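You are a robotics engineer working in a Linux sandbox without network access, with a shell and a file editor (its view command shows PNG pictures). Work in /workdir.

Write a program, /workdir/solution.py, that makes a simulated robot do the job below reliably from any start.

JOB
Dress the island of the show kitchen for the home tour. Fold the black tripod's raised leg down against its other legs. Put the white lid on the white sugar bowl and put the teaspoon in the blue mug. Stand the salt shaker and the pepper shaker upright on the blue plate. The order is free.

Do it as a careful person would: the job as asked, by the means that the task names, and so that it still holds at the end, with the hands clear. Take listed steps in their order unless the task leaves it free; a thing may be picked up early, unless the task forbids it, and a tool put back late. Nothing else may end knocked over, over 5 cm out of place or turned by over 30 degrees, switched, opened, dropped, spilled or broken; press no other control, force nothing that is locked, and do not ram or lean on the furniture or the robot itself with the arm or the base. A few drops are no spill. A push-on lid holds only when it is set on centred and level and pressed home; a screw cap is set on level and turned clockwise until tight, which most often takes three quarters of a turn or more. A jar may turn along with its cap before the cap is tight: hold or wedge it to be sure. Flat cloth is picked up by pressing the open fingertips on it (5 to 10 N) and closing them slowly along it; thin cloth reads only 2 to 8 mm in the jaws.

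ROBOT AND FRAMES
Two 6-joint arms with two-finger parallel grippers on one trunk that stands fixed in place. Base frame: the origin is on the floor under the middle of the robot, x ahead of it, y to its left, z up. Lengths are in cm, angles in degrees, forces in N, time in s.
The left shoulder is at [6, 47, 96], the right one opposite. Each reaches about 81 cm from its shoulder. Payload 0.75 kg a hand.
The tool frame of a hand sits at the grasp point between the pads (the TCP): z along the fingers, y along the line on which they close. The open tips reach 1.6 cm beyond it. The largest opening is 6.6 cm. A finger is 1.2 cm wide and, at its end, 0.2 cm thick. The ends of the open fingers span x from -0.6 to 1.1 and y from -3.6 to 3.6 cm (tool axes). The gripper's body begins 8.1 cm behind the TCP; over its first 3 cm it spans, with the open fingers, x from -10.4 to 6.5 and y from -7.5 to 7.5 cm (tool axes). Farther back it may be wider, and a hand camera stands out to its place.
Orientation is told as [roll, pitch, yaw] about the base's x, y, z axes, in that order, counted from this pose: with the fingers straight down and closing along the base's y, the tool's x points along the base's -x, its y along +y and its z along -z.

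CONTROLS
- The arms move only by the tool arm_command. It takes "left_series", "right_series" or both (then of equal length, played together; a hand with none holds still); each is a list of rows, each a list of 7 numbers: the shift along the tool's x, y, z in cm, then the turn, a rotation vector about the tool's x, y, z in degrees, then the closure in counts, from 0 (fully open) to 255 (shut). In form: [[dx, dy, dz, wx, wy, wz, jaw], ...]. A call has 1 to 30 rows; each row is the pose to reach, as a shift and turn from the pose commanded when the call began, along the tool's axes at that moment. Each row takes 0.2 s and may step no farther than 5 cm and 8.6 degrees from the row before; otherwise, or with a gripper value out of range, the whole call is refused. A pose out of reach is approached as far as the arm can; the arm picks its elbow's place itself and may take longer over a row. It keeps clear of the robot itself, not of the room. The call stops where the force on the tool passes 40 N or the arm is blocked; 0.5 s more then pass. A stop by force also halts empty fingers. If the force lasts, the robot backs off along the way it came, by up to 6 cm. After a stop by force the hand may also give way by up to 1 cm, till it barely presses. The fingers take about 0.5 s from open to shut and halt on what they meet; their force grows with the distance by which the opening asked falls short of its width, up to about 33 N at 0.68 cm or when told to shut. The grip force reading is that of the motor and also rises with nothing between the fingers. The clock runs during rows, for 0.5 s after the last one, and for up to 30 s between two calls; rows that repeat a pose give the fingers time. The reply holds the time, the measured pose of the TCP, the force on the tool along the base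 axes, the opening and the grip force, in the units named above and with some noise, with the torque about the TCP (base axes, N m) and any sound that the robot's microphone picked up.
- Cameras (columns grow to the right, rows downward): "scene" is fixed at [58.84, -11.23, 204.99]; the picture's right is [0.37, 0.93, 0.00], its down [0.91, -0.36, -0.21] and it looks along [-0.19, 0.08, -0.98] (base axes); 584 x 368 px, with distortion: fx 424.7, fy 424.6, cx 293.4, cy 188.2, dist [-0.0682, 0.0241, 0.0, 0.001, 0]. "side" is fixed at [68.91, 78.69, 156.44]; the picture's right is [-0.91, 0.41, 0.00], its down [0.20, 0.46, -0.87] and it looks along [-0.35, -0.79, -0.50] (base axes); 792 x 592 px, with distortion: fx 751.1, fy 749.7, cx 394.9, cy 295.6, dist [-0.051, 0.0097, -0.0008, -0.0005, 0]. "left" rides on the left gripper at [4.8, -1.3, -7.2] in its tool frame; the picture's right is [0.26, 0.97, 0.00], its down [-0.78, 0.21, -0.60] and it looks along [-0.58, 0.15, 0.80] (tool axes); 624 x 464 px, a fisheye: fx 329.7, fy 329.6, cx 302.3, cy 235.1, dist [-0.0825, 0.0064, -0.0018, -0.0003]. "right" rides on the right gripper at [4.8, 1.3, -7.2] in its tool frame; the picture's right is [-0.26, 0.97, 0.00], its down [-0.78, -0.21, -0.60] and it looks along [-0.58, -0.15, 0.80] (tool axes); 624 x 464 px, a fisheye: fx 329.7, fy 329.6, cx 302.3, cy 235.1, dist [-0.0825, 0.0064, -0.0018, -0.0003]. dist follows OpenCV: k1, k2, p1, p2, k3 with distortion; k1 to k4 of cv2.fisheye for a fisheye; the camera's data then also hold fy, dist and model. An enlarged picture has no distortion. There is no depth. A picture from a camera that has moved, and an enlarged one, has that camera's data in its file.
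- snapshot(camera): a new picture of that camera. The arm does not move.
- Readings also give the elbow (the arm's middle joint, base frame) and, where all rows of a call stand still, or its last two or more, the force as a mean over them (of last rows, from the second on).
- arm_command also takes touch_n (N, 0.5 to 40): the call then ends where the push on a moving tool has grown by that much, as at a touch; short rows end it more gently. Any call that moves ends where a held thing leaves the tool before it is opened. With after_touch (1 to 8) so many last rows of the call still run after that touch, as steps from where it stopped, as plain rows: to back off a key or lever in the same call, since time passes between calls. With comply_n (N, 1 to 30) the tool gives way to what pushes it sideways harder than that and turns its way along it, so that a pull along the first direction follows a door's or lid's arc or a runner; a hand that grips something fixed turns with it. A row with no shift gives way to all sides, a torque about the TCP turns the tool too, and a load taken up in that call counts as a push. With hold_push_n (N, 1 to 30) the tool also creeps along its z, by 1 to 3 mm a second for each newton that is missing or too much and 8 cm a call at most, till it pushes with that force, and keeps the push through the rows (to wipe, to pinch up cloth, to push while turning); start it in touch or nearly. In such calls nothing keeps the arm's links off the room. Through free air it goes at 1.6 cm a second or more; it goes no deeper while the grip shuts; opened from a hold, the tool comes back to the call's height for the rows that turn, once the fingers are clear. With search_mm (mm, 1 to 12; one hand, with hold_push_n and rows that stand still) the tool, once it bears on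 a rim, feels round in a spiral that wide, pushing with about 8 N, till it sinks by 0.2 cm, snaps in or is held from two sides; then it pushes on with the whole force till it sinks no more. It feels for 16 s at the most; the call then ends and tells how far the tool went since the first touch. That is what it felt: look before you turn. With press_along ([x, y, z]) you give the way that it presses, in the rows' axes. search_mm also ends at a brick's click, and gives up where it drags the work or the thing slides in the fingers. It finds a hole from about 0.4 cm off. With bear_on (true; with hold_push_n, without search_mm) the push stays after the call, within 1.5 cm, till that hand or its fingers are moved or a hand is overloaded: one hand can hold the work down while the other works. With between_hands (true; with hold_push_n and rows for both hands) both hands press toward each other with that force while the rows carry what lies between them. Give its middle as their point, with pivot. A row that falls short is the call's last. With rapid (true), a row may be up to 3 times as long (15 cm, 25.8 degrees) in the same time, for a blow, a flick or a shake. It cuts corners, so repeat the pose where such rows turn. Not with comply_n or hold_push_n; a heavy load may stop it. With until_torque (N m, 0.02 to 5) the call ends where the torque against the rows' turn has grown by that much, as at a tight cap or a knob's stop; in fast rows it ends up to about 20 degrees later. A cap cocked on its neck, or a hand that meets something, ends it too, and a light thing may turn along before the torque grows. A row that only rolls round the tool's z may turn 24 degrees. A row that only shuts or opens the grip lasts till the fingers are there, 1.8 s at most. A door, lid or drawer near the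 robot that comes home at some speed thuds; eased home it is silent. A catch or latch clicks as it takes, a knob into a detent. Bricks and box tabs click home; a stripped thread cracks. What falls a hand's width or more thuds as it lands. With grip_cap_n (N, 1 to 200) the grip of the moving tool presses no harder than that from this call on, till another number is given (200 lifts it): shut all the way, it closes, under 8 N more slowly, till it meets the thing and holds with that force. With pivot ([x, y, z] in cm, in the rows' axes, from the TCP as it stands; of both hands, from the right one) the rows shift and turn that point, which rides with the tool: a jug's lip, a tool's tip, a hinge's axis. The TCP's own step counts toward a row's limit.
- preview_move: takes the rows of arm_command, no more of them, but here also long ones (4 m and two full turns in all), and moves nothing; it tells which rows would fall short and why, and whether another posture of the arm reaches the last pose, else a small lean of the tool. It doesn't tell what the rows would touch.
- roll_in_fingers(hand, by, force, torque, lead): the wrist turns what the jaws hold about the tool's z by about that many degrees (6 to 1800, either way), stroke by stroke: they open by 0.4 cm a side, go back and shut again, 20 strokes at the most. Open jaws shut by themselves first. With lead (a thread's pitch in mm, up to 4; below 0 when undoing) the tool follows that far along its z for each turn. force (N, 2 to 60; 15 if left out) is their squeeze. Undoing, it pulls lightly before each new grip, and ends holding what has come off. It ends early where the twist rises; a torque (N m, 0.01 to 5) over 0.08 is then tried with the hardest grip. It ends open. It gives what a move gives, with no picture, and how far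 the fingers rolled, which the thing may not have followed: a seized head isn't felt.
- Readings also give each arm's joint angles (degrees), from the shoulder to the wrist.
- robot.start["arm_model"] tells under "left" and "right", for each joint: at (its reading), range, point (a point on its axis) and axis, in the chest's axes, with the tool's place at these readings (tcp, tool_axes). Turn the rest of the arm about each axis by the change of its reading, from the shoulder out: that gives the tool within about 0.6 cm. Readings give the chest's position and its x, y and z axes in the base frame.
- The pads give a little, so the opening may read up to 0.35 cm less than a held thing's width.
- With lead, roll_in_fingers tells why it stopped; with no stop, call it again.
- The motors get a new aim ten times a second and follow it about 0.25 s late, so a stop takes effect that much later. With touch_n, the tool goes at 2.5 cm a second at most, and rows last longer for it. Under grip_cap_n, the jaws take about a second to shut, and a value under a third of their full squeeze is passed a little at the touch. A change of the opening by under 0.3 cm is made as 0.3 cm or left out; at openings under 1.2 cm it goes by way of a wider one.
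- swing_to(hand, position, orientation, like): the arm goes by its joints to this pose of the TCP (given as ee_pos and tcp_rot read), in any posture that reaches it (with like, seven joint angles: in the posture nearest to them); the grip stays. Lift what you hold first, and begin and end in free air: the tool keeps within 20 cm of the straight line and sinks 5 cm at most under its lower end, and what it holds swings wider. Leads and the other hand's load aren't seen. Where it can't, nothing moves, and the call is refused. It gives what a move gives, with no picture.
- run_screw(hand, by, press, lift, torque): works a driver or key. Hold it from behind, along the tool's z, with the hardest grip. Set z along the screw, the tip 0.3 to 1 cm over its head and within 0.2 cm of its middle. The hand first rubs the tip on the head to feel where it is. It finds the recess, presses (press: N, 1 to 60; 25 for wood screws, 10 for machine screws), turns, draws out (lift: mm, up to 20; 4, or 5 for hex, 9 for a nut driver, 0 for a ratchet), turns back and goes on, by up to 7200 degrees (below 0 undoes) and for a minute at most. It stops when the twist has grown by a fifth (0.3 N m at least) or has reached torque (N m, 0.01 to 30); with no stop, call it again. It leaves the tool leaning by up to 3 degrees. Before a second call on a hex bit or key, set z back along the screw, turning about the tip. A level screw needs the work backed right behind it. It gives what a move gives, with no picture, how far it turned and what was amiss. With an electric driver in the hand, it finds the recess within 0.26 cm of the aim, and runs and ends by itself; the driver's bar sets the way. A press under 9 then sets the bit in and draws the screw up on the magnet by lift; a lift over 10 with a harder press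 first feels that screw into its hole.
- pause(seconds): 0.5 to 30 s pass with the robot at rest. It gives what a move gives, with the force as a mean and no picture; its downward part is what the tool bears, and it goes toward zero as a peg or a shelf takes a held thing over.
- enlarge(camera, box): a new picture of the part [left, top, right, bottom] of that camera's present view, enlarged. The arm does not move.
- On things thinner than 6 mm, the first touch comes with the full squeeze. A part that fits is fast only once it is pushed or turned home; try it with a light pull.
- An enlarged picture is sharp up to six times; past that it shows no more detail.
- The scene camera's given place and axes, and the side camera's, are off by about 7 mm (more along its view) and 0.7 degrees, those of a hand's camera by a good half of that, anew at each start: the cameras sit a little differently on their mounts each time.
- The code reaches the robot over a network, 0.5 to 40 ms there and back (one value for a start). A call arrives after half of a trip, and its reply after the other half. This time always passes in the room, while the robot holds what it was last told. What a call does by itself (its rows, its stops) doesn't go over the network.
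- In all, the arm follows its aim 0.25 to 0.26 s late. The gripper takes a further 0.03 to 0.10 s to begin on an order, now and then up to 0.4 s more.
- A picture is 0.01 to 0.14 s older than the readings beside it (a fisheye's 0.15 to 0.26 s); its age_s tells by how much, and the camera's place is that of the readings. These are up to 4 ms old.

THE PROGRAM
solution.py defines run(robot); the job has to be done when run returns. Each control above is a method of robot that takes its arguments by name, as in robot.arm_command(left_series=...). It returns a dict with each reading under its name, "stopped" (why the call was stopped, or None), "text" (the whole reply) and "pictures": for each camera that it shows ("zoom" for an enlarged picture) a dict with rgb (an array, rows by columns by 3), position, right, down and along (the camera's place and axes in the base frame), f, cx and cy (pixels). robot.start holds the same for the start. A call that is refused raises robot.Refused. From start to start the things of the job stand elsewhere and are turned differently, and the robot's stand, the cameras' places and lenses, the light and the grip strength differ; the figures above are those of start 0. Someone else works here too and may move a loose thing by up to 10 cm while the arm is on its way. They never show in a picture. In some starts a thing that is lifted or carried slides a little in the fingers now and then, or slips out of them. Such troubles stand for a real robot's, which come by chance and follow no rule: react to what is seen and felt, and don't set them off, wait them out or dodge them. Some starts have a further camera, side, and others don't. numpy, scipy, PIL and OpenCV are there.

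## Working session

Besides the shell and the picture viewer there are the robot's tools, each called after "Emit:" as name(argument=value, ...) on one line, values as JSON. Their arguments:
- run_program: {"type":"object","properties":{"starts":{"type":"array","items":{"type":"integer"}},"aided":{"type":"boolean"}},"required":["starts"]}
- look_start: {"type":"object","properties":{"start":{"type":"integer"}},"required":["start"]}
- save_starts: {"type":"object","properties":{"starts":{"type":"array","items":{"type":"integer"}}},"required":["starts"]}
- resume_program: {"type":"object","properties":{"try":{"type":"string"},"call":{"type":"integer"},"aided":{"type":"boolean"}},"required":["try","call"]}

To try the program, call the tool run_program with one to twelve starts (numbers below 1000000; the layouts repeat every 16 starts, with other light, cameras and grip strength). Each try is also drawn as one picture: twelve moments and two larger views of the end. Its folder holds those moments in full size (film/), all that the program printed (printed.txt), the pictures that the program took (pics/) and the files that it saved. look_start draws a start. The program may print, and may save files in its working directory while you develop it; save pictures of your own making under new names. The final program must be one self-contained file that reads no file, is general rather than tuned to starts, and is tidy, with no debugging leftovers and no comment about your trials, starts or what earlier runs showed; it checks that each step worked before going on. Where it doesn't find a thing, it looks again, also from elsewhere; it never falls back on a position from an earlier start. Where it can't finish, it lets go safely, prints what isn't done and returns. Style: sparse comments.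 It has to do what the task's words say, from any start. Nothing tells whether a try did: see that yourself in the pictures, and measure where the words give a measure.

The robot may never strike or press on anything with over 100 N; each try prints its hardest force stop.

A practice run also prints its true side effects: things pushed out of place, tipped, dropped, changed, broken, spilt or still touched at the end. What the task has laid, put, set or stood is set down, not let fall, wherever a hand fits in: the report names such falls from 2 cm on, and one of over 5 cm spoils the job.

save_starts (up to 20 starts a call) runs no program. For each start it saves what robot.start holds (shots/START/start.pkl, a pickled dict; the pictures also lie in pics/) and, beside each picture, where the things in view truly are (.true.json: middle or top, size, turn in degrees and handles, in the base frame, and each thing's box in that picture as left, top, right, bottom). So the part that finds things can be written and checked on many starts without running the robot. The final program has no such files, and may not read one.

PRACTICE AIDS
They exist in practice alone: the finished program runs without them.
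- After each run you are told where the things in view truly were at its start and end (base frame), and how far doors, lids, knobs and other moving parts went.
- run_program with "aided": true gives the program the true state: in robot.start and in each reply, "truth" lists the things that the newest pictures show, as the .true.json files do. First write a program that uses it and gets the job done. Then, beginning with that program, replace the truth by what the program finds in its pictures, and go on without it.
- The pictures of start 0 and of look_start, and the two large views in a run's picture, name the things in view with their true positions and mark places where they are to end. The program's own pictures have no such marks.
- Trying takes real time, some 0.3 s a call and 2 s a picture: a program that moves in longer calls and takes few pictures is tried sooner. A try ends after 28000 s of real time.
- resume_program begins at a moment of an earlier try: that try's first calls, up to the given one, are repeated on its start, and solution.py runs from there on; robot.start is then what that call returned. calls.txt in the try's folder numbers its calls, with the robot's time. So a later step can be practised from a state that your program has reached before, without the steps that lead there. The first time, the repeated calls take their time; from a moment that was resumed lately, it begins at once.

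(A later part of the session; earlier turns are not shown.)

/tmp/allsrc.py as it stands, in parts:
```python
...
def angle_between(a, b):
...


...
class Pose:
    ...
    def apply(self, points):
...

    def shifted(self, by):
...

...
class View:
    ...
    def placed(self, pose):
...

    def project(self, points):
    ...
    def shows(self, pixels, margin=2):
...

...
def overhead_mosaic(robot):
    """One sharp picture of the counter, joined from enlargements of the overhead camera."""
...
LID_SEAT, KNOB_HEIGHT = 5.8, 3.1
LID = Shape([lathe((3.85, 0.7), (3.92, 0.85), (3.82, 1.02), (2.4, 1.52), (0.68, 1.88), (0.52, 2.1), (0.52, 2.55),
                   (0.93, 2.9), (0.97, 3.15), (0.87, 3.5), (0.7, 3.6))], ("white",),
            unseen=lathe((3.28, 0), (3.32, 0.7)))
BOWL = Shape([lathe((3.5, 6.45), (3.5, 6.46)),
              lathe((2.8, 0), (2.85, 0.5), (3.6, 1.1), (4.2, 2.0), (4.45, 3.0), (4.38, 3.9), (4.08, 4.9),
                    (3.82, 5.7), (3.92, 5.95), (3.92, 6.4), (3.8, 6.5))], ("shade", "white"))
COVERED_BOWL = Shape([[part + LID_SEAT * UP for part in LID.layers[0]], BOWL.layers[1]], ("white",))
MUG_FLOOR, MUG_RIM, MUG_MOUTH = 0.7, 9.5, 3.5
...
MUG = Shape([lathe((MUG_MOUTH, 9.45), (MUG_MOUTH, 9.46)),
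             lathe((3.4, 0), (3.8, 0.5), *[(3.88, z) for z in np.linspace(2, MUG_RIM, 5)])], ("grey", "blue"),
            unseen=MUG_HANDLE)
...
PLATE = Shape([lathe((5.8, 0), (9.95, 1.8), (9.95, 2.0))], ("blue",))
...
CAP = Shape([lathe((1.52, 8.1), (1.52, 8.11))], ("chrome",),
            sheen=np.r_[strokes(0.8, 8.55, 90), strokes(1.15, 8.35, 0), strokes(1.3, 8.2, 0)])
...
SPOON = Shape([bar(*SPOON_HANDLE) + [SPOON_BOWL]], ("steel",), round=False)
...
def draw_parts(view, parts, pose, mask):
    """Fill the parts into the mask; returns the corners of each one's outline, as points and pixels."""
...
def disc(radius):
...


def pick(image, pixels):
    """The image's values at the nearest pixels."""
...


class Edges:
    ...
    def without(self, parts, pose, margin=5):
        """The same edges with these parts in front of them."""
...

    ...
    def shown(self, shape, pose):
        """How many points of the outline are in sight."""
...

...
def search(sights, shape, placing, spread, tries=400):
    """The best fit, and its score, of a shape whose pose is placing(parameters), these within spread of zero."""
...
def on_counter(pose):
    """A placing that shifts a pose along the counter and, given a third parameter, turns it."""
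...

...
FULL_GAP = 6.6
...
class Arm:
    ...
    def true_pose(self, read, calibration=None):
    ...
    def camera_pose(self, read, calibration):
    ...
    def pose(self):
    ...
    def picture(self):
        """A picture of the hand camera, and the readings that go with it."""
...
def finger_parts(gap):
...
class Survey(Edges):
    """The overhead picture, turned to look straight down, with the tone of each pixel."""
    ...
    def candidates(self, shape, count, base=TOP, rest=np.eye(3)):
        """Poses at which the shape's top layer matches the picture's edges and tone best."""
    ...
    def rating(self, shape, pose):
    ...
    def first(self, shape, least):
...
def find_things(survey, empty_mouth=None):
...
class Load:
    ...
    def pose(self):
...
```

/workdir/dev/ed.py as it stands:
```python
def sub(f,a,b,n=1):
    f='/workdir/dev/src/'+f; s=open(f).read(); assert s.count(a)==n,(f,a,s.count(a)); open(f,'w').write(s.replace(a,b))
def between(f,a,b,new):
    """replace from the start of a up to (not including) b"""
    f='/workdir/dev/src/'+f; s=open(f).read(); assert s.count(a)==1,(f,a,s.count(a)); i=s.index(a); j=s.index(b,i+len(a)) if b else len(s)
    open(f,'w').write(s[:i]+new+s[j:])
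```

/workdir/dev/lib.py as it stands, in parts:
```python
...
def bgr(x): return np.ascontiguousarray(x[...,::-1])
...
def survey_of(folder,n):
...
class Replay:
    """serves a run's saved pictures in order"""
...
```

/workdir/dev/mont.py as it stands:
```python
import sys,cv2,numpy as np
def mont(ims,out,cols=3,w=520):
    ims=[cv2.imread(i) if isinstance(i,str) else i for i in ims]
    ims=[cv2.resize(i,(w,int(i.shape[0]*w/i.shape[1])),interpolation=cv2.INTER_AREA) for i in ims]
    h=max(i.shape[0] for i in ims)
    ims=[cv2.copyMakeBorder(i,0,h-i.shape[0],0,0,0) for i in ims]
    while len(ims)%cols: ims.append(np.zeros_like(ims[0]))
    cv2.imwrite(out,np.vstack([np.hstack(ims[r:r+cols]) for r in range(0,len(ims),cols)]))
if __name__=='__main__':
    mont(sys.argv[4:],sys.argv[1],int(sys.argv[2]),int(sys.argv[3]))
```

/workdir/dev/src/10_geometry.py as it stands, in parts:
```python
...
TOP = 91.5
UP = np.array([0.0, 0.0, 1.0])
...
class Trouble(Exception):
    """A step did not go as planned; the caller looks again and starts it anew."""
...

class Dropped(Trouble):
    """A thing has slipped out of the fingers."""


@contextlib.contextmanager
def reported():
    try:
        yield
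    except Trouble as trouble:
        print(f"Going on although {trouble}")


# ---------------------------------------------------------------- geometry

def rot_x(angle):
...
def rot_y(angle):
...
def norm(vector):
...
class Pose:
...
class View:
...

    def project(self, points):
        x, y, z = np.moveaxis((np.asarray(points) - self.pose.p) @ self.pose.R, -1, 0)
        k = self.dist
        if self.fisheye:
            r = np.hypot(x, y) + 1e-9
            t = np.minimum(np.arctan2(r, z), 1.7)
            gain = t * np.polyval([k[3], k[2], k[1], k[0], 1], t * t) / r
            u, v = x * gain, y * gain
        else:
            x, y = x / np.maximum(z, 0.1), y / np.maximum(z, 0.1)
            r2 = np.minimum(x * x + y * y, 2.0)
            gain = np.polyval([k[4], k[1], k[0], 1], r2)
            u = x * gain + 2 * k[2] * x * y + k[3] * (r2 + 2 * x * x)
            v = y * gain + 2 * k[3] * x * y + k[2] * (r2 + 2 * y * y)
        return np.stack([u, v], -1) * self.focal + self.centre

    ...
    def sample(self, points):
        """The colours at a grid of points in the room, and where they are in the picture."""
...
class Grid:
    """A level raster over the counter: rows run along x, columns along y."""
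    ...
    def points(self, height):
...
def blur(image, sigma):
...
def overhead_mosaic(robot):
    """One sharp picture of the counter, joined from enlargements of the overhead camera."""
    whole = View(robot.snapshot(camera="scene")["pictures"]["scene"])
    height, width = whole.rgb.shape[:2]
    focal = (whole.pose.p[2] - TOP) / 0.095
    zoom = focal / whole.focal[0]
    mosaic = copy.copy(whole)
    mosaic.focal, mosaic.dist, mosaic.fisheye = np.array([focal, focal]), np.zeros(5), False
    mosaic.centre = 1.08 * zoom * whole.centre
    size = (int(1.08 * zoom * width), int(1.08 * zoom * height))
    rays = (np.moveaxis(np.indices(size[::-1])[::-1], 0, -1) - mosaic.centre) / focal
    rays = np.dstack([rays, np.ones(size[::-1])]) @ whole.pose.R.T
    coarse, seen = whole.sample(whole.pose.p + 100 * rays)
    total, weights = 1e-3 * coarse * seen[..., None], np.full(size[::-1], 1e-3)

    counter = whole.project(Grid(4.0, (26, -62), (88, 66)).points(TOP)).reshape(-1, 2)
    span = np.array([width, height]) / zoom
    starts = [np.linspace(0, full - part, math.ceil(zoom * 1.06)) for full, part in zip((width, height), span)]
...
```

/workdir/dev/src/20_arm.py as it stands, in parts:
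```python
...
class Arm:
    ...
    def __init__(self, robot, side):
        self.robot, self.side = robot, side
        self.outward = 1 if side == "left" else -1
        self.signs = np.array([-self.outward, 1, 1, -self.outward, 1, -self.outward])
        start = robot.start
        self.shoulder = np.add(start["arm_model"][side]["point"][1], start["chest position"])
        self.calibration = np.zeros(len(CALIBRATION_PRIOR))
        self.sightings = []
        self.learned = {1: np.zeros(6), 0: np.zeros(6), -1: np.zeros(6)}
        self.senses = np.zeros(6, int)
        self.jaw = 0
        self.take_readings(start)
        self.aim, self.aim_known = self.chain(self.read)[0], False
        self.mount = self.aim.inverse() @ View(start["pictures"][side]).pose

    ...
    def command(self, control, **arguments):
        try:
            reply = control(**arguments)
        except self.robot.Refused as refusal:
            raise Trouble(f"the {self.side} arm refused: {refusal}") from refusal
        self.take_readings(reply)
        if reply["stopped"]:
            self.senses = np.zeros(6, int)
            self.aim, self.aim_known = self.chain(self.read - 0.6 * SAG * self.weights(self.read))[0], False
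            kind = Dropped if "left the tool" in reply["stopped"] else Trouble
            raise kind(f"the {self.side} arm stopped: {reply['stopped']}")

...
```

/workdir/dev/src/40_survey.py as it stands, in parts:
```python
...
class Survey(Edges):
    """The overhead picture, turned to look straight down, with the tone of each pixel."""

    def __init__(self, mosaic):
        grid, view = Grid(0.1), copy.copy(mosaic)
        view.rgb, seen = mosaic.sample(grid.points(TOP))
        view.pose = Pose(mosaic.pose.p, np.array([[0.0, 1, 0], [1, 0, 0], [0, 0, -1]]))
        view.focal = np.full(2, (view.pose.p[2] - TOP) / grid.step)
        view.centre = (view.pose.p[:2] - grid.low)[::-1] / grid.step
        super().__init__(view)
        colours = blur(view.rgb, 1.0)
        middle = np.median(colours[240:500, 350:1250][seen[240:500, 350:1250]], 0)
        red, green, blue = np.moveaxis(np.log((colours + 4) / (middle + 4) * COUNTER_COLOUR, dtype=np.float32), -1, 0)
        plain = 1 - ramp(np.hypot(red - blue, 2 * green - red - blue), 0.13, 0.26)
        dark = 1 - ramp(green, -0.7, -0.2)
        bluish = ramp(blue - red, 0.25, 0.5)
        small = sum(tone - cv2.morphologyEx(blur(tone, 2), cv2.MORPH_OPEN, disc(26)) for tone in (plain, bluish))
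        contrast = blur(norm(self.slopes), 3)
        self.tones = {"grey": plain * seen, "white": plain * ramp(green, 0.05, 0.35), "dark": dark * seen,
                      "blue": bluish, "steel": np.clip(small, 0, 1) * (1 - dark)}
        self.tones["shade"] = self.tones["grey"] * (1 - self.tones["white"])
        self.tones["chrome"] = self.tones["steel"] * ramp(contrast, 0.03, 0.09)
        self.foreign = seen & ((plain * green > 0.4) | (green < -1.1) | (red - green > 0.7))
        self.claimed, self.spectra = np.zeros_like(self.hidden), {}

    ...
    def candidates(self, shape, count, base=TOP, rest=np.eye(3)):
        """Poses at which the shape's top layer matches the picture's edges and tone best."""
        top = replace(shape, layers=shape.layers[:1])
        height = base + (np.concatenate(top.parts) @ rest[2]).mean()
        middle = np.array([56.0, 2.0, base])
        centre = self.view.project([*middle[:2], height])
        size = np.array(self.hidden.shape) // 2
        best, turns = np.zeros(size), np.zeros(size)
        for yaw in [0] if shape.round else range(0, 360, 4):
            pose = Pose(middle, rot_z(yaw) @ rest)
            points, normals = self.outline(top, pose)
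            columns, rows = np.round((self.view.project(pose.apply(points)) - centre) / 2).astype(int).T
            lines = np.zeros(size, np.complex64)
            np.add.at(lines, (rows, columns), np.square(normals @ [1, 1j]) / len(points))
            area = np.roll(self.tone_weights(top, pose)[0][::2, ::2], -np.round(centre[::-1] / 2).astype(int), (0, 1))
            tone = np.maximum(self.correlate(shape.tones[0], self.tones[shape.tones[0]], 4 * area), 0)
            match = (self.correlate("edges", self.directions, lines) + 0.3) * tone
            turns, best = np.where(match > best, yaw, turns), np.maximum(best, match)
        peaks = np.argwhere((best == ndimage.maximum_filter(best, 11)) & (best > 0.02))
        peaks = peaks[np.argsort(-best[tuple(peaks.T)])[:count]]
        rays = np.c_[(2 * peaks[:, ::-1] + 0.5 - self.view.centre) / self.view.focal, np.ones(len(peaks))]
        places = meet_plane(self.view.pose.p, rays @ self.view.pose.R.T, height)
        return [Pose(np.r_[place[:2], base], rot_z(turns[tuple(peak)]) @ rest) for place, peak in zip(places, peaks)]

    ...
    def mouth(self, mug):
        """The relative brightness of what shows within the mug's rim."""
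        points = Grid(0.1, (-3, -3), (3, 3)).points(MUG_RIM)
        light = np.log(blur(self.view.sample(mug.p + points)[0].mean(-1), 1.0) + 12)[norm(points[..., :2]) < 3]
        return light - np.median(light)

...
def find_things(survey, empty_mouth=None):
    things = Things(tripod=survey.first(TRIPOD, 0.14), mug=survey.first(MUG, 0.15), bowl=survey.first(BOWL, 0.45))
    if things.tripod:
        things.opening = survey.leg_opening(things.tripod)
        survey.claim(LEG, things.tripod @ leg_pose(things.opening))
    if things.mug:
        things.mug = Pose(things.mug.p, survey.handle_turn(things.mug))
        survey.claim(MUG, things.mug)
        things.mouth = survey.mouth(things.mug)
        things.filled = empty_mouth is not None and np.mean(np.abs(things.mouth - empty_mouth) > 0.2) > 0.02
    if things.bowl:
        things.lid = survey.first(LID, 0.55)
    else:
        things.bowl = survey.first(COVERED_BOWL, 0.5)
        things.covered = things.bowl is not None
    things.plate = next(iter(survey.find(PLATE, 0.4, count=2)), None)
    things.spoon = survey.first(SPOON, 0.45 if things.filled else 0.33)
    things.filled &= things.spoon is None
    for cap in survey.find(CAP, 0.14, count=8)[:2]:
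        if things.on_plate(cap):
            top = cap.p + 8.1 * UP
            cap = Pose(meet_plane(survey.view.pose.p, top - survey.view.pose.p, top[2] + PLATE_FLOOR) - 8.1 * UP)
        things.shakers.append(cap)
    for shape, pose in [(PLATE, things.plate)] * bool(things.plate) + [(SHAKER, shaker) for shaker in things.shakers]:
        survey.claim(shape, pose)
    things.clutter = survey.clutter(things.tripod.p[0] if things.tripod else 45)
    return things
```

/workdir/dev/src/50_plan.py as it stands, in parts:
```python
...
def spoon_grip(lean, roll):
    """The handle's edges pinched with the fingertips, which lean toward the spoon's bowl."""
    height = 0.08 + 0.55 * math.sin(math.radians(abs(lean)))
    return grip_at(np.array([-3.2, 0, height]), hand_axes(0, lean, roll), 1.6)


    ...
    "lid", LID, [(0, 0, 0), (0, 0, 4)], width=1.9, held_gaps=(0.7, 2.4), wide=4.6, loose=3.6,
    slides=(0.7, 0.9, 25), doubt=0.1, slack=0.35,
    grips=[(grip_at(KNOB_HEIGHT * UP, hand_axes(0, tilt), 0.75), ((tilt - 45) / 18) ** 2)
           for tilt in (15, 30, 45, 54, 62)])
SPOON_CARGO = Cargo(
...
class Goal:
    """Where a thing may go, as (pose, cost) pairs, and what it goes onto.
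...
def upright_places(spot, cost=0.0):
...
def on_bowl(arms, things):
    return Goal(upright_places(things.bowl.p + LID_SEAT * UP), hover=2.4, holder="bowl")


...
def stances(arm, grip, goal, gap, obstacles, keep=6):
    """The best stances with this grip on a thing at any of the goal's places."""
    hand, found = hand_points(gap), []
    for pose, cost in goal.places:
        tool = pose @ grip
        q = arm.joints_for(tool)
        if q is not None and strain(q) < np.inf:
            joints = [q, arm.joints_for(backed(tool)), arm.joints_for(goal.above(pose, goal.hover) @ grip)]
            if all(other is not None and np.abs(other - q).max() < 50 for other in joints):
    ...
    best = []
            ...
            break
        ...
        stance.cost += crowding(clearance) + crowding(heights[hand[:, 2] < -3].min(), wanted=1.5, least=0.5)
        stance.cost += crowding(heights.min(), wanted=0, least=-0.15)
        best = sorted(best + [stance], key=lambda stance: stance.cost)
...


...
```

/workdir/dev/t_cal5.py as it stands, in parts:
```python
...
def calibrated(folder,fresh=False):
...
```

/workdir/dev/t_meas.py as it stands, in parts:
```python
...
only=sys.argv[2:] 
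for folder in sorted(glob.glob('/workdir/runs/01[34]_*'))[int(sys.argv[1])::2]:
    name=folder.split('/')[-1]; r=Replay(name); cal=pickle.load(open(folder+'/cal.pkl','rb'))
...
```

```bash
cd /workdir/dev; cat > /tmp/e1.py <<'EOF'
import sys; sys.path.insert(0,'/workdir/dev')
from ed import *
between('10_geometry.py','class Dropped(Trouble):','# ---------------------------------------------------------------- geometry','''@contextlib.contextmanager
def reported():
    """Tell of a trouble, or of a picture that could not be evaluated, and go on."""
    try:
        yield
    except (Trouble, ValueError, IndexError, cv2.error) as trouble:
        print(f"Trouble: {trouble}")


''')
sub('20_arm.py','''            kind = Dropped if "left the tool" in reply["stopped"] else Trouble
            raise kind(f"the {self.side} arm stopped: {reply['stopped']}")''','''            if "left the tool" in reply["stopped"]:
                self.load = None
            raise Trouble(f"the {self.side} arm stopped: {reply['stopped']}")''')
sub('20_arm.py','''        self.jaw = 0
''','''        self.jaw, self.load = 0, None
''')
sub('40_survey.py','''        points = Grid(0.1, (-3, -3), (3, 3)).points(MUG_RIM)
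        light = np.log(blur(self.view.sample(mug.p + points)[0].mean(-1), 1.0) + 12)[norm(points[..., :2]) < 3]''','''        points = Grid(0.1, (-3.5, -3.5), (3.5, 3.5)).points(MUG_RIM)
        light = np.log(blur(self.view.sample(mug.p + points)[0].mean(-1), 1.0) + 12)[norm(points[..., :2]) < 3.1]''')
sub('40_survey.py','np.mean(np.abs(things.mouth - empty_mouth) > 0.2) > 0.02','np.sum(np.abs(things.mouth - empty_mouth) > 0.2) >= 5')
sub('40_survey.py','0.45 if things.filled else 0.33','0.42 if things.filled else 0.31')
sub('50_plan.py','height = 0.08 + 0.55 * math.sin(math.radians(abs(lean)))','height = 0.55 * math.sin(math.radians(abs(lean))) - 0.04')
sub('50_plan.py','wanted=0, least=-0.15','wanted=-0.1, least=-0.25')
sub('50_plan.py','doubt=0.1, slack=0.35','doubt=0.17, slack=0.35')
sub('50_plan.py','for tilt in (15, 30, 45, 54, 62)])','for tilt in (15, 30, 45, 54, 60, 64)])')
sub('50_plan.py','''    return Goal(upright_places(things.bowl.p + LID_SEAT * UP), hover=2.4, holder="bowl")''','''    """Level, or tipped a little for the sake of reach."""
    level = upright_places(things.bowl.p + LID_SEAT * UP)
    return Goal(level + [(pose @ Pose(0.25 * UP, rot_y(-4)), 2.0) for pose, _ in level], hover=2.4, holder="bowl")''')
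EOF
python /tmp/e1.py; (python t_plan.py 0 > /tmp/p0.txt 2>&1 & python t_plan.py 1 > /tmp/p1.txt 2>&1; wait); cat /tmp/p0.txt /tmp/p1.txt
```

```text
0 lid r 0.7(0.1 0.6) t45/45 z3.8 1s | tea r 2.0(0.1 1.7) t35/43 z7.8 2s | sha l 10.2(0.1 8.0) t61/61 z5.2 3s | sha l 11.5(0.2 9.0) t67/67 z5.2 0s
2 lid r 6.4(0.4 4.7) t60/64 z3.7 0s | tea r 1.9(0.0 1.4) t35/67 z8.2 1s | sha l 1.6(0.1 1.4) t54/54 z4.4 5s | sha l 0.9(0.1 0.7) t54/54 z4.4 1s
4 lid r 1.3(0.2 0.5) t54/54 z3.8 0s | tea r 2.0(0.1 1.5) t46/32 z7.8 2s | sha l 2.9(0.1 2.3) t54/54 z4.4 3s | sha l 1.1(0.1 0.7) t54/54 z4.4 1s
6 lid r 1.2(0.2 0.5) t54/54 z3.8 0s | tea r 1.9(0.0 1.7) t35/43 z7.8 2s | sha l 1.5(0.1 1.3) t54/54 z4.4 9s | sha l 0.8(0.1 0.7) t54/54 z4.4 1s
8 lid r 1.3(0.2 0.5) t54/54 z3.8 0s | STAGE None 4.0 | tea r 1.9(0.0 1.7) t35/43 z7.8 9s | sha l 1.6(0.1 1.4) t54/54 z4.4 5s | sha l 0.9(0.1 0.7) t54/54 z4.4 1s
10 lid r 1.1(0.1 0.5) t54/54 z3.8 0s | STAGE None 4.3 | tea r 2.0(0.0 1.5) t46/32 z7.8 10s | sha l 1.6(0.1 1.4) t54/54 z4.4 6s | sha l 0.9(0.1 0.7) t54/54 z4.4 1s
12 lid l 2.7(0.1 1.5) t60/60 z3.7 0s | tea r 2.2(0.0 1.5) t35/67 z8.2 2s | sha l 1.4(0.1 1.3) t54/54 z4.4 9s | sha l 0.8(0.1 0.6) t54/54 z4.4 2s
14 lid r 0.7(0.1 0.6) t45/45 z3.8 0s | tea r 1.9(0.0 1.7) t35/43 z7.8 2s | sha l 1.5(0.1 1.4) t54/54 z4.4 7s | sha l 0.8(0.1 0.7) t54/54 z4.4 1s
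1 lid r 1.6(0.2 0.5) t54/54 z3.8 1s | tea r 2.0(0.0 1.7) t35/43 z7.8 3s | sha l 1.6(0.1 1.4) t54/54 z4.4 9s | sha l 0.9(0.1 0.7) t54/54 z4.4 2s
3 lid r 1.0(0.2 0.5) t54/54 z3.8 0s | tea r 5.6(0.0 4.6) t0/68 z7.9 1s | sha l 1.6(0.1 1.4) t54/54 z4.4 6s | sha l 0.9(0.1 0.7) t54/54 z4.4 1s
5 lid r 0.8(0.1 0.6) t45/45 z3.8 0s | tea r 1.9(0.0 1.7) t35/43 z7.8 1s | sha l 1.6(0.1 1.4) t54/54 z4.4 5s | sha l 0.9(0.1 0.7) t54/54 z4.4 1s
7 lid r 5.3(0.1 3.8) t60/60 z3.7 0s | tea r 11.3(5.5 4.7) t0/68 z7.9 1s | sha l 1.6(0.1 1.4) t54/54 z4.4 6s | sha l 0.9(0.1 0.7) t54/54 z4.4 1s
9 lid r 2.7(0.4 1.2) t60/60 z3.7 0s | tea r 2.5(0.5 1.5) t35/67 z8.2 1s | sha l 1.5(0.1 1.3) t54/54 z4.4 7s | sha l 0.8(0.1 0.6) t54/54 z4.4 1s
11 lid r 1.2(0.2 0.5) t54/54 z3.8 0s | tea r 2.1(0.1 1.7) t35/43 z7.8 2s | sha l 1.6(0.1 1.4) t54/54 z4.4 6s | sha l 0.9(0.1 0.7) t54/54 z4.4 1s
13 lid r 0.7(0.1 0.6) t45/45 z3.8 1s | tea r 2.2(0.3 1.5) t35/67 z8.2 1s | sha l 1.7(0.2 1.3) t54/54 z4.4 5s | sha l 0.9(0.1 0.7) t54/54 z4.4 1s
15 lid r 0.8(0.1 0.6) t45/45 z3.8 0s | tea r 2.2(0.1 1.7) t35/43 z7.8 2s | sha l 1.5(0.1 1.3) t54/54 z4.4 9s | sha l 0.8(0.1 0.6) t54/54 z4.4 1s
```

```bash
cd /workdir/dev; cat > t_tmp.py <<'EOF'
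from lib import *
for folder in sorted(glob.glob('/workdir/runs/01[34]_*'))[int(sys.argv[1])::2]:
    name=folder.split('/')[-1]; ns=[int(f[-7:-4]) for f in sorted(glob.glob(folder+'/s*.pkl'))]
    out=[]
    for n in ns[2:3]+ns[-1:]:
        s=survey_of(name,n); b=s.first(COVERED_BOWL,0.3)
        if b is None: out.append('none'); continue
        r=s.rating(COVERED_BOWL,b)
        seat=b.shifted(LID_SEAT*UP)
        x,sc=search([s],LID,on_counter(seat),[0.8,0.8]); lid=on_counter(seat)(x)
        body=replace(BOWL,layers=BOWL.layers[1:]); e=s.without(LID.parts,lid,2)
        y,sb=search([e],body,on_counter(b),[0.8,0.8])
        out.append('r%.2f lid %.2f body %.2f (%d) off %s %.2f'%(r,sc,sb,e.shown(body,b),x-y,norm(x-y)))
    print(name,*out,sep=' | ',flush=True)
EOF
(python t_tmp.py 0 > /tmp/p0.txt 2>&1 & python t_tmp.py 1 > /tmp/p1.txt 2>&1; wait); cat /tmp/p0.txt /tmp/p1.txt
```

```text
013_start16 | r0.82 lid 0.67 body 0.98 (248) off [-0.08  0.01] 0.08 | r0.82 lid 0.67 body 0.98 (248) off [-0.07  0.  ] 0.07
014_start17 | r0.90 lid 0.83 body 0.98 (242) off [-0.04 -0.03] 0.05 | r0.89 lid 0.83 body 0.98 (245) off [-0.   -0.05] 0.05
014_start19 | r0.80 lid 0.60 body 0.97 (248) off [ 0.03 -0.04] 0.06 | r0.80 lid 0.61 body 0.97 (248) off [ 0.01 -0.04] 0.04
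014_start21 | r0.83 lid 0.73 body 0.98 (247) off [-0.11 -0.14] 0.18 | r0.82 lid 0.73 body 0.98 (247) off [-0.11 -0.14] 0.18
014_start23 | r0.66 lid 0.80 body 0.97 (273) off [0.65 0.12] 0.66 | r0.67 lid 0.79 body 0.97 (301) off [0.74 0.16] 0.75
014_start26 | r0.85 lid 0.75 body 0.98 (254) off [0.18 0.01] 0.18 | r0.85 lid 0.73 body 0.98 (249) off [ 0.14 -0.05] 0.15
014_start28 | r0.89 lid 0.85 body 0.98 (247) off [-0.04  0.04] 0.06 | r0.89 lid 0.85 body 0.98 (247) off [0. 0.] 0.00
013_start24 | r0.84 lid 0.74 body 0.97 (247) off [ 0.1  -0.14] 0.17 | r0.84 lid 0.74 body 0.97 (249) off [ 0.02 -0.15] 0.15
014_start18 | r0.84 lid 0.70 body 0.97 (251) off [0.04 0.  ] 0.04 | r0.83 lid 0.70 body 0.97 (251) off [0.04 0.  ] 0.04
014_start20 | r0.85 lid 0.76 body 0.98 (244) off [ 0.06 -0.14] 0.15 | r0.85 lid 0.75 body 0.98 (254) off [ 0.04 -0.16] 0.17
014_start22 | r0.83 lid 0.71 body 0.97 (246) off [0.05 0.06] 0.08 | r0.83 lid 0.70 body 0.97 (246) off [0.05 0.06] 0.08
014_start25 | r0.81 lid 0.69 body 0.98 (248) off [ 0.16 -0.05] 0.17 | r0.81 lid 0.70 body 0.98 (248) off [ 0.17 -0.05] 0.17
014_start27 | r0.71 lid 0.59 body 0.98 (249) off [-0.09 -0.06] 0.11 | r0.72 lid 0.58 body 0.98 (247) off [-0.04 -0.03] 0.05
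014_start29 | r0.83 lid 0.70 body 0.97 (248) off [-0.03 -0.09] 0.09 | r0.83 lid 0.70 body 0.97 (249) off [-0.03 -0.09] 0.09
```

```bash
cd /workdir/dev; cat > t_tmp.py <<'EOF'
from t_cal5 import *
name=sys.argv[1]
r,m,arms=calibrated(name)
ref=find_things(Survey(m)); 
r=Replay(name); overhead_mosaic(r)
ims=[]
for a in arms:
    for k in range(8):
        view,read=a.picture(); view=view.placed(a.camera_pose(read,a.calibration))
        mask=np.zeros(view.rgb.shape[:2],np.uint8); draw_parts(view,finger_parts(FULL_GAP),a.true_pose(read),mask)
        view.rgb=view.rgb*(1-cv2.dilate(mask,disc(5)))[...,None]
        try:
            s=Survey(view); t=find_things(s)
        except Exception as e: print(a.side,k,'ERR',e); continue
        d=lambda x,y: None if x is None else round(norm((x.p-y.p)[:2]),1)
        print(a.side,k,round(angle_between(view.pose.R[:,2],-UP)),{n:d(getattr(t,n),getattr(ref,n)) for n in ('tripod','lid','bowl','mug','spoon','plate') if getattr(t,n)},[min(d(x,y) for y in ref.shakers) for x in t.shakers],flush=True)
        ims.append(cv2.resize(bgr(s.view.rgb),None,fx=.3,fy=.3,interpolation=cv2.INTER_AREA))
cv2.imwrite('/tmp/hs_%s.png'%name,np.vstack([np.hstack(ims[i:i+4]) for i in range(0,len(ims)-3,4)]))
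EOF
(python t_tmp.py 014_start17 > /tmp/p0.txt 2>&1 & python t_tmp.py 014_start22 > /tmp/p1.txt 2>&1; wait); cat /tmp/p0.txt /tmp/p1.txt | sed 's/np.float64//g'
```

```text
left 0 90 {} []
left 1 90 {} []
left 2 90 {} []
left 3 90 {} []
left 4 90 {} []
left 5 90 {} []
left 6 90 {} []
left 7 90 {} []
Traceback (most recent call last):
  File "/workdir/dev/t_tmp.py", line 9, in <module>
    view,read=a.picture(); view=view.placed(a.camera_pose(read,a.calibration))
              ~~~~~~~~~^^
  File "/tmp/allsrc.py", line 766, in picture
    view = View(self.robot.snapshot(camera=self.side)["pictures"][self.side])
                ~~~~~~~~~~~~~~~~~~~^^^^^^^^^^^^^^^^^^
  File "/workdir/dev/lib.py", line 72, in snapshot
    def snapshot(s,camera): return s.next(camera)
                                   ~~~~~~^^^^^^^^
  File "/workdir/dev/lib.py", line 70, in next
    while not s.files[0].endswith(kind+'.png'): s.files.pop(0)
              ~~~~~~~^^^
IndexError: list index out of range
left 0 89 {} []
left 1 89 {} []
left 2 89 {} []
left 3 90 {} []
left 4 89 {} []
left 5 79 {} []
left 6 89 {} []
left 7 89 {} []
Traceback (most recent call last):
  File "/workdir/dev/t_tmp.py", line 9, in <module>
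    view,read=a.picture(); view=view.placed(a.camera_pose(read,a.calibration))
              ~~~~~~~~~^^
  File "/tmp/allsrc.py", line 766, in picture
    view = View(self.robot.snapshot(camera=self.side)["pictures"][self.side])
                ~~~~~~~~~~~~~~~~~~~^^^^^^^^^^^^^^^^^^
  File "/workdir/dev/lib.py", line 72, in snapshot
    def snapshot(s,camera): return s.next(camera)
                                   ~~~~~~^^^^^^^^
  File "/workdir/dev/lib.py", line 70, in next
    while not s.files[0].endswith(kind+'.png'): s.files.pop(0)
              ~~~~~~~^^^
IndexError: list index out of range
```

View /tmp/hs_014_start17.png

```text
The path /tmp/hs_014_start17.png does not exist. Please provide a valid path.
```

```bash
cd /workdir/dev; sed -i 's/^r=Replay(name); overhead_mosaic(r)/r=Replay(name)\nfor a in arms: a.robot=r/' t_tmp.py
(python t_tmp.py 014_start17 > /tmp/p0.txt 2>&1 & python t_tmp.py 014_start22 > /tmp/p1.txt 2>&1; wait); cat /tmp/p0.txt /tmp/p1.txt | sed 's/np.float64//g'
```

```text
left 0 38 {} []
left 1 85 {} []
left 2 86 {} []
left 3 3 {} [(0.0)]
left 4 16 {} []
left 5 33 {} []
left 6 27 {} []
left 7 86 {} []
right 0 40 {} []
right 1 86 {} []
right 2 86 {} []
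right 3 2 {} []
right 4 16 {} []
right 5 33 {} []
right 6 28 {} []
right 7 86 {} []
left 0 36 {} []
left 1 85 {} []
left 2 85 {} []
left 3 4 {} []
left 4 17 {} []
left 5 33 {} []
left 6 27 {} []
left 7 85 {} []
right 0 36 {} []
right 1 85 {} []
right 2 86 {} []
right 3 3 {} []
right 4 17 {} []
right 5 33 {} []
right 6 28 {} []
right 7 86 {} []
```

View /tmp/hs_014_start17.png

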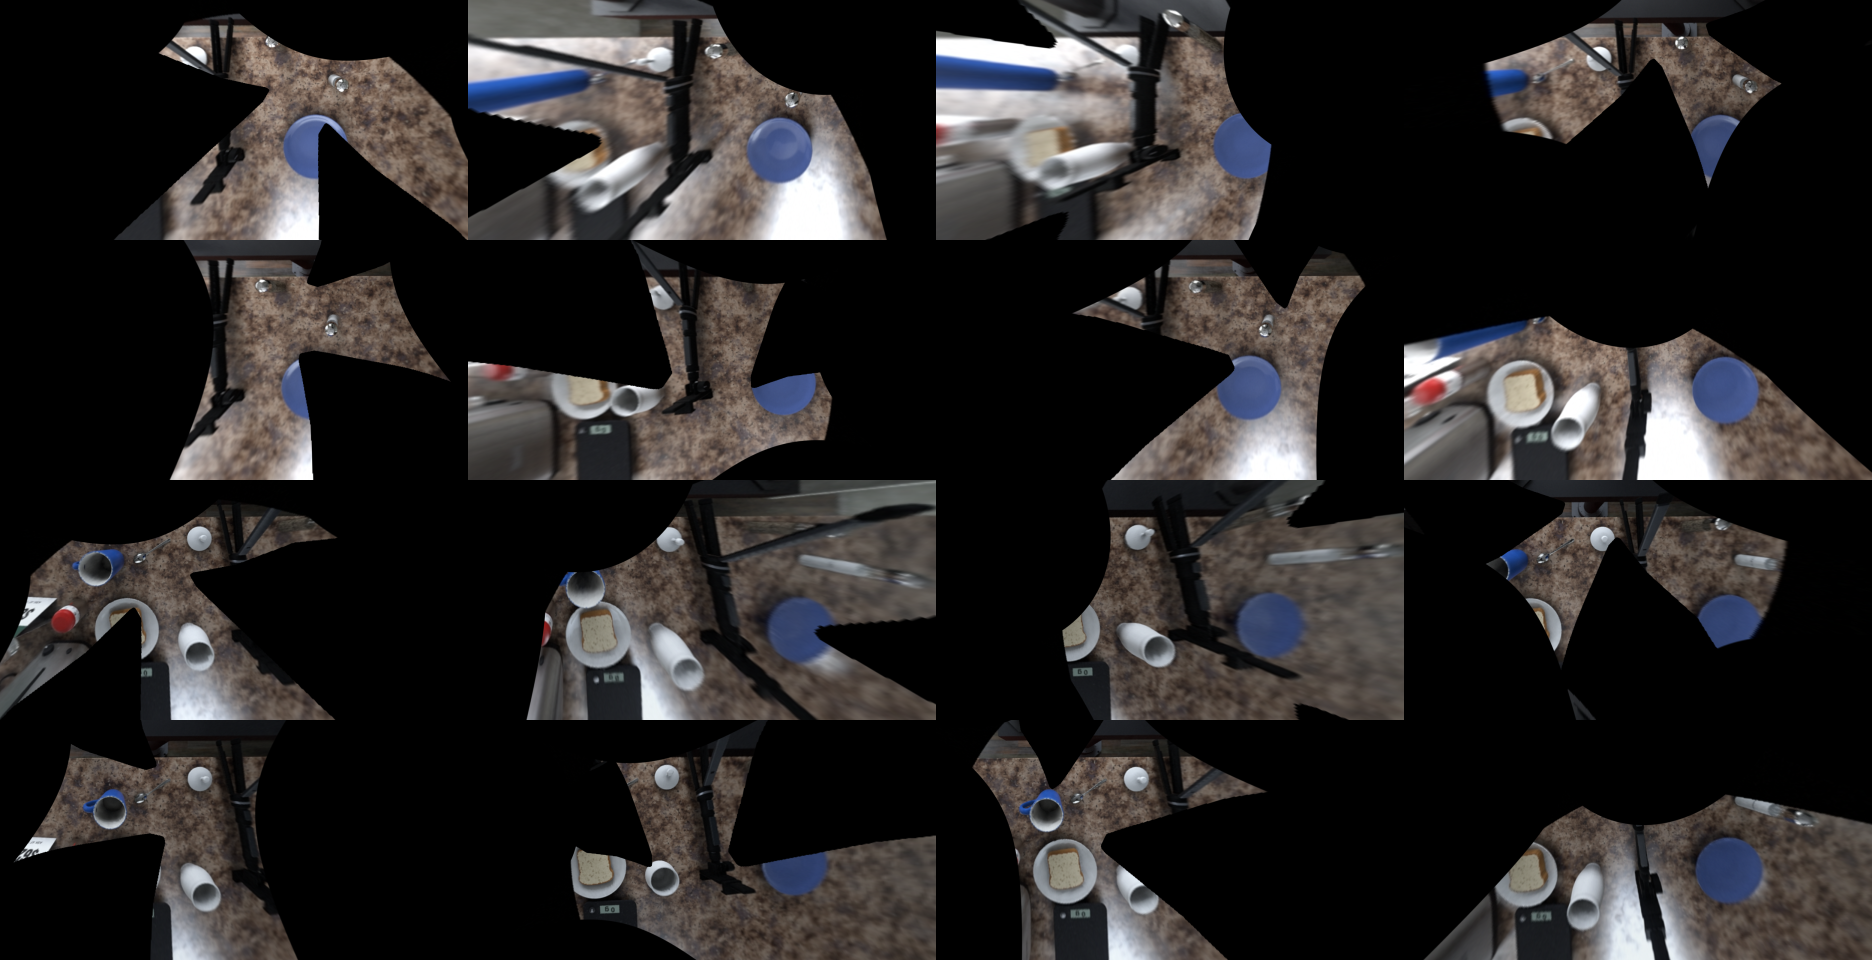

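```bash
cd /workdir/dev; cat > t_tmp2.py <<'EOF'
from t_cal5 import *
name=sys.argv[1]
r,m,arms=calibrated(name)
ref=find_things(Survey(m)); 
r=Replay(name)
for a in arms: a.robot=r
for a in arms:
    for k in range(8):
        view,read=a.picture(); view=view.placed(a.camera_pose(read,a.calibration))
        mask=np.zeros(view.rgb.shape[:2],np.uint8); draw_parts(view,finger_parts(FULL_GAP),a.true_pose(read),mask)
        view.rgb=view.rgb*(1-cv2.dilate(mask,disc(5)))[...,None]
        s=Survey(view); out=[]
        for n,sh,p in [('lid',LID,ref.lid),('bowl',BOWL,ref.bowl),('mug',MUG,ref.mug),('spoon',SPOON,ref.spoon),('plate',PLATE,ref.plate)]+[('cap',CAP,x) for x in ref.shakers]:
            if p is None: continue
            px=s.view.project(p.apply(sh.points)); 
            if not (s.view.shows(px).all() and pick(s.view.rgb,px).any(-1).mean()>.95): continue
            x,sc=search([s],sh,on_counter(p),[.6,.6]); q=on_counter(p)(x)
            c=s.candidates(sh,5); 
            out.append('%s %.2f r%.2f c%.1f'%(n,sc,s.rating(sh,q),min([norm((y.p-p.p)[:2]) for y in c],default=99)))
        print(a.side,k,view.pose.p,*out,sep=' | ',flush=True)
EOF
(python t_tmp2.py 014_start17 > /tmp/p0.txt 2>&1 & python t_tmp2.py 014_start22 > /tmp/p1.txt 2>&1; wait); cat /tmp/p0.txt /tmp/p1.txt | sed 's/np.float64//g'
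```

```text
left | 0 | [ 37.14  26.55 121.19] | lid 0.43 r0.00 c3.0 | cap 0.24 r0.14 c1.1
left | 1 | [ 28.71  41.57 115.48] | bowl -0.03 r-0.00 c5.0 | plate 0.05 r0.00 c4.7
left | 2 | [ 48.84  44.24 113.97] | bowl -0.11 r-0.00 c23.1 | mug -0.21 r-0.00 c52.0 | spoon -0.02 r-0.00 c27.1
left | 3 | [ 35.37  21.4  122.31] | lid 0.36 r0.00 c2.1 | mug 0.05 r0.00 c33.8 | spoon 0.01 r0.00 c11.0 | plate 0.02 r0.01 c3.6 | cap 0.48 r0.39 c5.6 | cap 0.21 r-0.01 c2.9
left | 4 | [ 32.5   37.14 122.77] | lid 0.07 r0.00 c22.5 | bowl 0.08 r0.00 c15.8 | mug 0.04 r0.00 c47.7 | spoon 0.04 r-0.00 c26.5 | cap 0.12 r-0.00 c1.1 | cap 0.21 r0.11 c2.4
left | 5 | [ 54.    25.77 122.15] | lid 0.10 r0.00 c1.5 | bowl 0.21 r0.00 c1.4 | mug 0.22 r0.00 c22.9 | spoon 0.20 r-0.00 c24.4 | cap 0.17 r0.00 c19.1
left | 6 | [ 31.73  38.82 122.47] | lid 0.04 r0.01 c2.8 | bowl 0.04 r0.00 c31.2 | mug 0.11 r0.00 c41.5 | spoon 0.08 r0.00 c20.1 | plate 0.13 r0.02 c1.8 | cap 0.03 r-0.00 c1.1 | cap 0.17 r0.01 c1.1
left | 7 | [ 31.42   7.96 114.55]
right | 0 | [ 37.12 -25.84 121.07] | lid 0.38 r0.37 c2.3 | bowl 0.07 r0.01 c2.4 | mug 0.64 r0.54 c10.4 | spoon 0.65 r0.46 c1.5 | cap 0.19 r0.00 c41.3 | cap 0.15 r0.03 c58.3
right | 1 | [ 28.77 -40.39 115.31] | bowl 0.12 r0.00 c16.1 | plate -0.12 r-0.00 c4.7
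right | 2 | [ 48.73 -43.33 115.21] | bowl 0.02 r0.00 c3.0 | plate -0.14 r-0.00 c6.4 | cap -0.06 r-0.00 c35.6 | cap 0.65 r0.00 c52.2
right | 3 | [ 34.78 -19.32 123.19] | lid 0.60 r0.59 c1.5 | mug 0.30 r0.00 c25.8 | spoon 0.58 r0.33 c1.6 | cap 0.29 r-0.04 c38.1 | cap -0.00 r0.00 c55.3
right | 4 | [ 33.26 -35.76 123.61] | lid 0.04 r0.01 c2.3 | mug 0.86 r0.57 c2.6 | spoon 0.42 r0.23 c1.2 | plate -0.12 r-0.00 c70.7 | cap 0.16 r0.00 c43.6 | cap 0.35 r0.00 c60.8
right | 5 | [ 54.21 -22.89 122.09] | lid -0.01 r-0.00 c1.8 | plate 0.26 r0.00 c4.1 | cap -0.09 r-0.00 c41.2 | cap -0.13 r-0.00 c57.1
right | 6 | [ 31.92 -36.36 122.4 ] | lid 0.28 r0.01 c3.3 | mug 0.83 r0.61 c2.2 | spoon 0.38 r0.15 c0.7 | plate -0.08 r-0.00 c69.0 | cap 0.37 r-0.00 c54.7 | cap 0.34 r0.00 c65.6
right | 7 | [ 30.96  -5.16 114.2 ] | bowl 0.16 r0.00 c1.6
left | 0 | [ 36.35  26.47 122.15] | lid 0.17 r0.00 c1.6 | spoon 0.23 r0.00 c11.7 | cap 0.22 r0.01 c16.6
left | 1 | [ 28.17  42.16 115.68] | bowl -0.04 r-0.00 c4.8
left | 2 | [ 48.41  43.98 114.32] | lid 0.07 r0.00 c6.3 | bowl 0.05 r0.00 c14.5 | mug 0.07 r0.00 c51.4 | spoon 0.02 r0.00 c27.1
left | 3 | [ 35.14  21.47 123.54] | lid 0.45 r0.00 c1.9 | mug 0.05 r0.00 c36.1 | spoon -0.04 r-0.00 c12.5 | plate 0.54 r0.46 c2.6 | cap 0.43 r0.04 c18.3
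left | 4 | [ 32.01  37.22 124.1 ] | lid -0.01 r-0.00 c58.2 | bowl 0.02 r0.00 c41.7 | mug 0.25 r0.00 c52.2 | spoon 0.11 r0.00 c52.4 | cap 0.12 r0.00 c7.4 | cap 0.14 r0.00 c1.1
left | 5 | [ 53.21  25.67 123.5 ] | lid 0.09 r0.00 c2.5 | bowl 0.07 r0.00 c1.5 | mug 0.06 r0.00 c18.3 | spoon 0.11 r0.00 c29.5 | cap 0.04 r0.01 c19.1 | cap 0.25 r-0.01 c26.6
left | 6 | [ 31.15  38.55 123.78] | lid 0.14 r0.00 c38.3 | mug -0.04 r-0.00 c39.9 | spoon 0.14 r0.00 c9.7 | plate 0.18 r0.02 c3.2 | cap 0.05 r0.00 c18.5 | cap 0.18 r0.00 c14.1
left | 7 | [ 29.44   7.96 115.26]
right | 0 | [ 37.41 -25.77 121.05] | lid 0.45 r0.44 c2.2 | bowl 0.19 r0.01 c1.8 | mug 0.39 r0.25 c2.0 | spoon 0.71 r0.43 c1.7 | cap 0.13 r-0.00 c16.3 | cap 0.37 r-0.00 c24.5
right | 1 | [ 28.17 -39.84 116.43] | bowl -0.02 r-0.00 c14.3
right | 2 | [ 48.3  -43.2  115.63] | bowl 0.08 r0.01 c15.1 | plate -0.05 r-0.00 c4.1 | cap -0.12 r-0.00 c19.3 | cap -0.01 r-0.00 c27.7
right | 3 | [ 34.88 -21.26 122.69] | lid 0.60 r0.60 c1.8 | mug 0.24 r0.00 c27.1 | spoon 0.59 r0.35 c1.2 | cap 0.13 r0.01 c4.1 | cap 0.26 r-0.03 c12.3
right | 4 | [ 32.   -36.71 122.59] | lid 0.32 r0.03 c2.4 | mug 0.57 r0.45 c13.5 | spoon 0.56 r0.27 c1.5 | plate 0.10 r0.00 c71.8 | cap 0.23 r-0.00 c45.6 | cap -0.12 r0.00 c53.9
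right | 5 | [ 51.89 -24.39 121.41] | lid 0.07 r0.03 c33.2 | plate 0.39 r0.10 c34.0 | cap -0.11 r0.00 c19.5 | cap -0.13 r0.01 c27.7
right | 6 | [ 30.08 -36.84 121.92] | lid 0.26 r0.02 c2.4 | bowl 0.10 r0.01 c26.7 | mug 0.33 r0.14 c2.4 | spoon 0.52 r0.21 c1.8 | plate 0.10 r0.00 c70.6 | cap 0.06 r-0.00 c15.6 | cap 0.37 r-0.00 c23.9
right | 7 | [ 31.15  -6.03 115.38] | bowl -0.01 r-0.00 c42.2
```

```bash
cd /workdir/dev; cat > /tmp/e2.py <<'EOF'
import sys; sys.path.insert(0,'/workdir/dev')
from ed import *
sub('10_geometry.py','''    def project(self, points):
''','''    def ideal(self, focal, centre):
        """The same camera with a lens that does not distort."""
        other = copy.copy(self)
        other.focal, other.centre, other.dist, other.fisheye = np.full(2, focal), centre, np.zeros(5), False
        return other

    def project(self, points):
''')
sub('10_geometry.py','''    mosaic = copy.copy(whole)
    mosaic.focal, mosaic.dist, mosaic.fisheye = np.array([focal, focal]), np.zeros(5), False
    mosaic.centre = 1.08 * zoom * whole.centre
''','''    mosaic = whole.ideal(focal, 1.08 * zoom * whole.centre)
''')
between('40_survey.py','''    """The overhead picture, turned''','        super().__init__(view)','''    """A picture from above, turned to look straight down, with the tone of each pixel."""

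    def __init__(self, picture):
        grid, place = Grid(0.1), picture.pose.p
        view = picture.ideal((place[2] - TOP) / grid.step, (place[:2] - grid.low)[::-1] / grid.step)
        view.pose = Pose(place, np.array([[0.0, 1, 0], [1, 0, 0], [0, 0, -1]]))
        view.rgb, seen = picture.sample(grid.points(TOP))
''')
sub('40_survey.py','middle = np.array([56.0, 2.0, base])','middle = np.array([np.clip(self.view.pose.p[0], 44, 56), self.view.pose.p[1], base])')
EOF
python /tmp/e2.py
(python t_tmp2.py 014_start17 > /tmp/p0.txt 2>&1 & python t_tmp2.py 014_start22 > /tmp/p1.txt 2>&1; wait); cat /tmp/p0.txt /tmp/p1.txt | sed 's/np.float64//g' | grep -v "| [127] |"
```

```text
left | 0 | [ 37.14  26.55 121.19] | cap 0.35 r0.25 c0.2
left | 3 | [ 35.37  21.4  122.31] | lid 0.63 r0.40 c1.5 | spoon 0.51 r0.36 c1.3 | cap 0.52 r0.45 c0.0 | cap 0.33 r0.26 c0.1
left | 4 | [ 32.5   37.14 122.77] | cap 0.34 r0.28 c0.2 | cap 0.37 r0.23 c0.1
left | 5 | [ 54.    25.77 122.15] | lid 0.69 r0.52 c2.0
left | 6 | [ 31.73  38.82 122.47] | lid 0.75 r0.58 c2.3 | cap 0.29 r0.20 c0.2 | cap 0.41 r0.32 c0.1
right | 0 | [ 37.12 -25.84 121.07] | lid 0.98 r0.97 c0.7 | bowl 0.85 r0.50 c0.1 | mug 0.79 r0.54 c0.4 | spoon 0.69 r0.53 c0.0
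right | 3 | [ 34.78 -19.32 123.19] | spoon 0.63 r0.43 c0.1
right | 4 | [ 33.26 -35.76 123.61] | lid 0.97 r0.97 c1.1 | bowl 0.89 r0.42 c0.3 | mug 0.84 r0.50 c0.0 | spoon 0.52 r0.33 c0.1
right | 5 | [ 54.21 -22.89 122.09] | lid 0.98 r0.98 c1.0 | bowl 0.86 r0.63 c0.1
right | 6 | [ 31.92 -36.36 122.4 ] | lid 0.97 r0.96 c1.2 | mug 0.82 r0.51 c0.1 | spoon 0.48 r0.34 c0.3
left | 0 | [ 36.35  26.47 122.15] | lid 0.51 r0.05 c1.8 | cap 0.36 r0.03 c16.9
left | 3 | [ 35.14  21.47 123.54] | lid 0.63 r0.05 c1.4 | spoon 0.50 r0.01 c12.5 | cap 0.49 r0.04 c0.1
left | 4 | [ 32.01  37.22 124.1 ] | cap 0.46 r0.33 c0.1 | cap 0.40 r0.31 c0.2
left | 5 | [ 53.21  25.67 123.5 ]
left | 6 | [ 31.15  38.55 123.78] | lid 0.58 r0.00 c42.8 | cap 0.37 r0.00 c16.2 | cap 0.39 r0.00 c12.9
right | 0 | [ 37.41 -25.77 121.05] | lid 0.99 r0.98 c0.7 | bowl 0.69 r0.48 c0.2 | mug 0.81 r0.61 c0.4 | spoon 0.68 r0.42 c0.3
right | 3 | [ 34.88 -21.26 122.69] | lid 0.82 r0.78 c0.6 | spoon 0.59 r0.40 c0.0
right | 4 | [ 32.   -36.71 122.59] | lid 0.98 r0.98 c1.2 | bowl 0.68 r0.32 c0.2 | spoon 0.75 r0.36 c0.2
right | 5 | [ 51.89 -24.39 121.41] | lid 0.98 r0.69 c0.8
right | 6 | [ 30.08 -36.84 121.92] | lid 0.97 r0.97 c1.2 | mug 0.75 r0.55 c0.1 | spoon 0.71 r0.27 c0.4
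```

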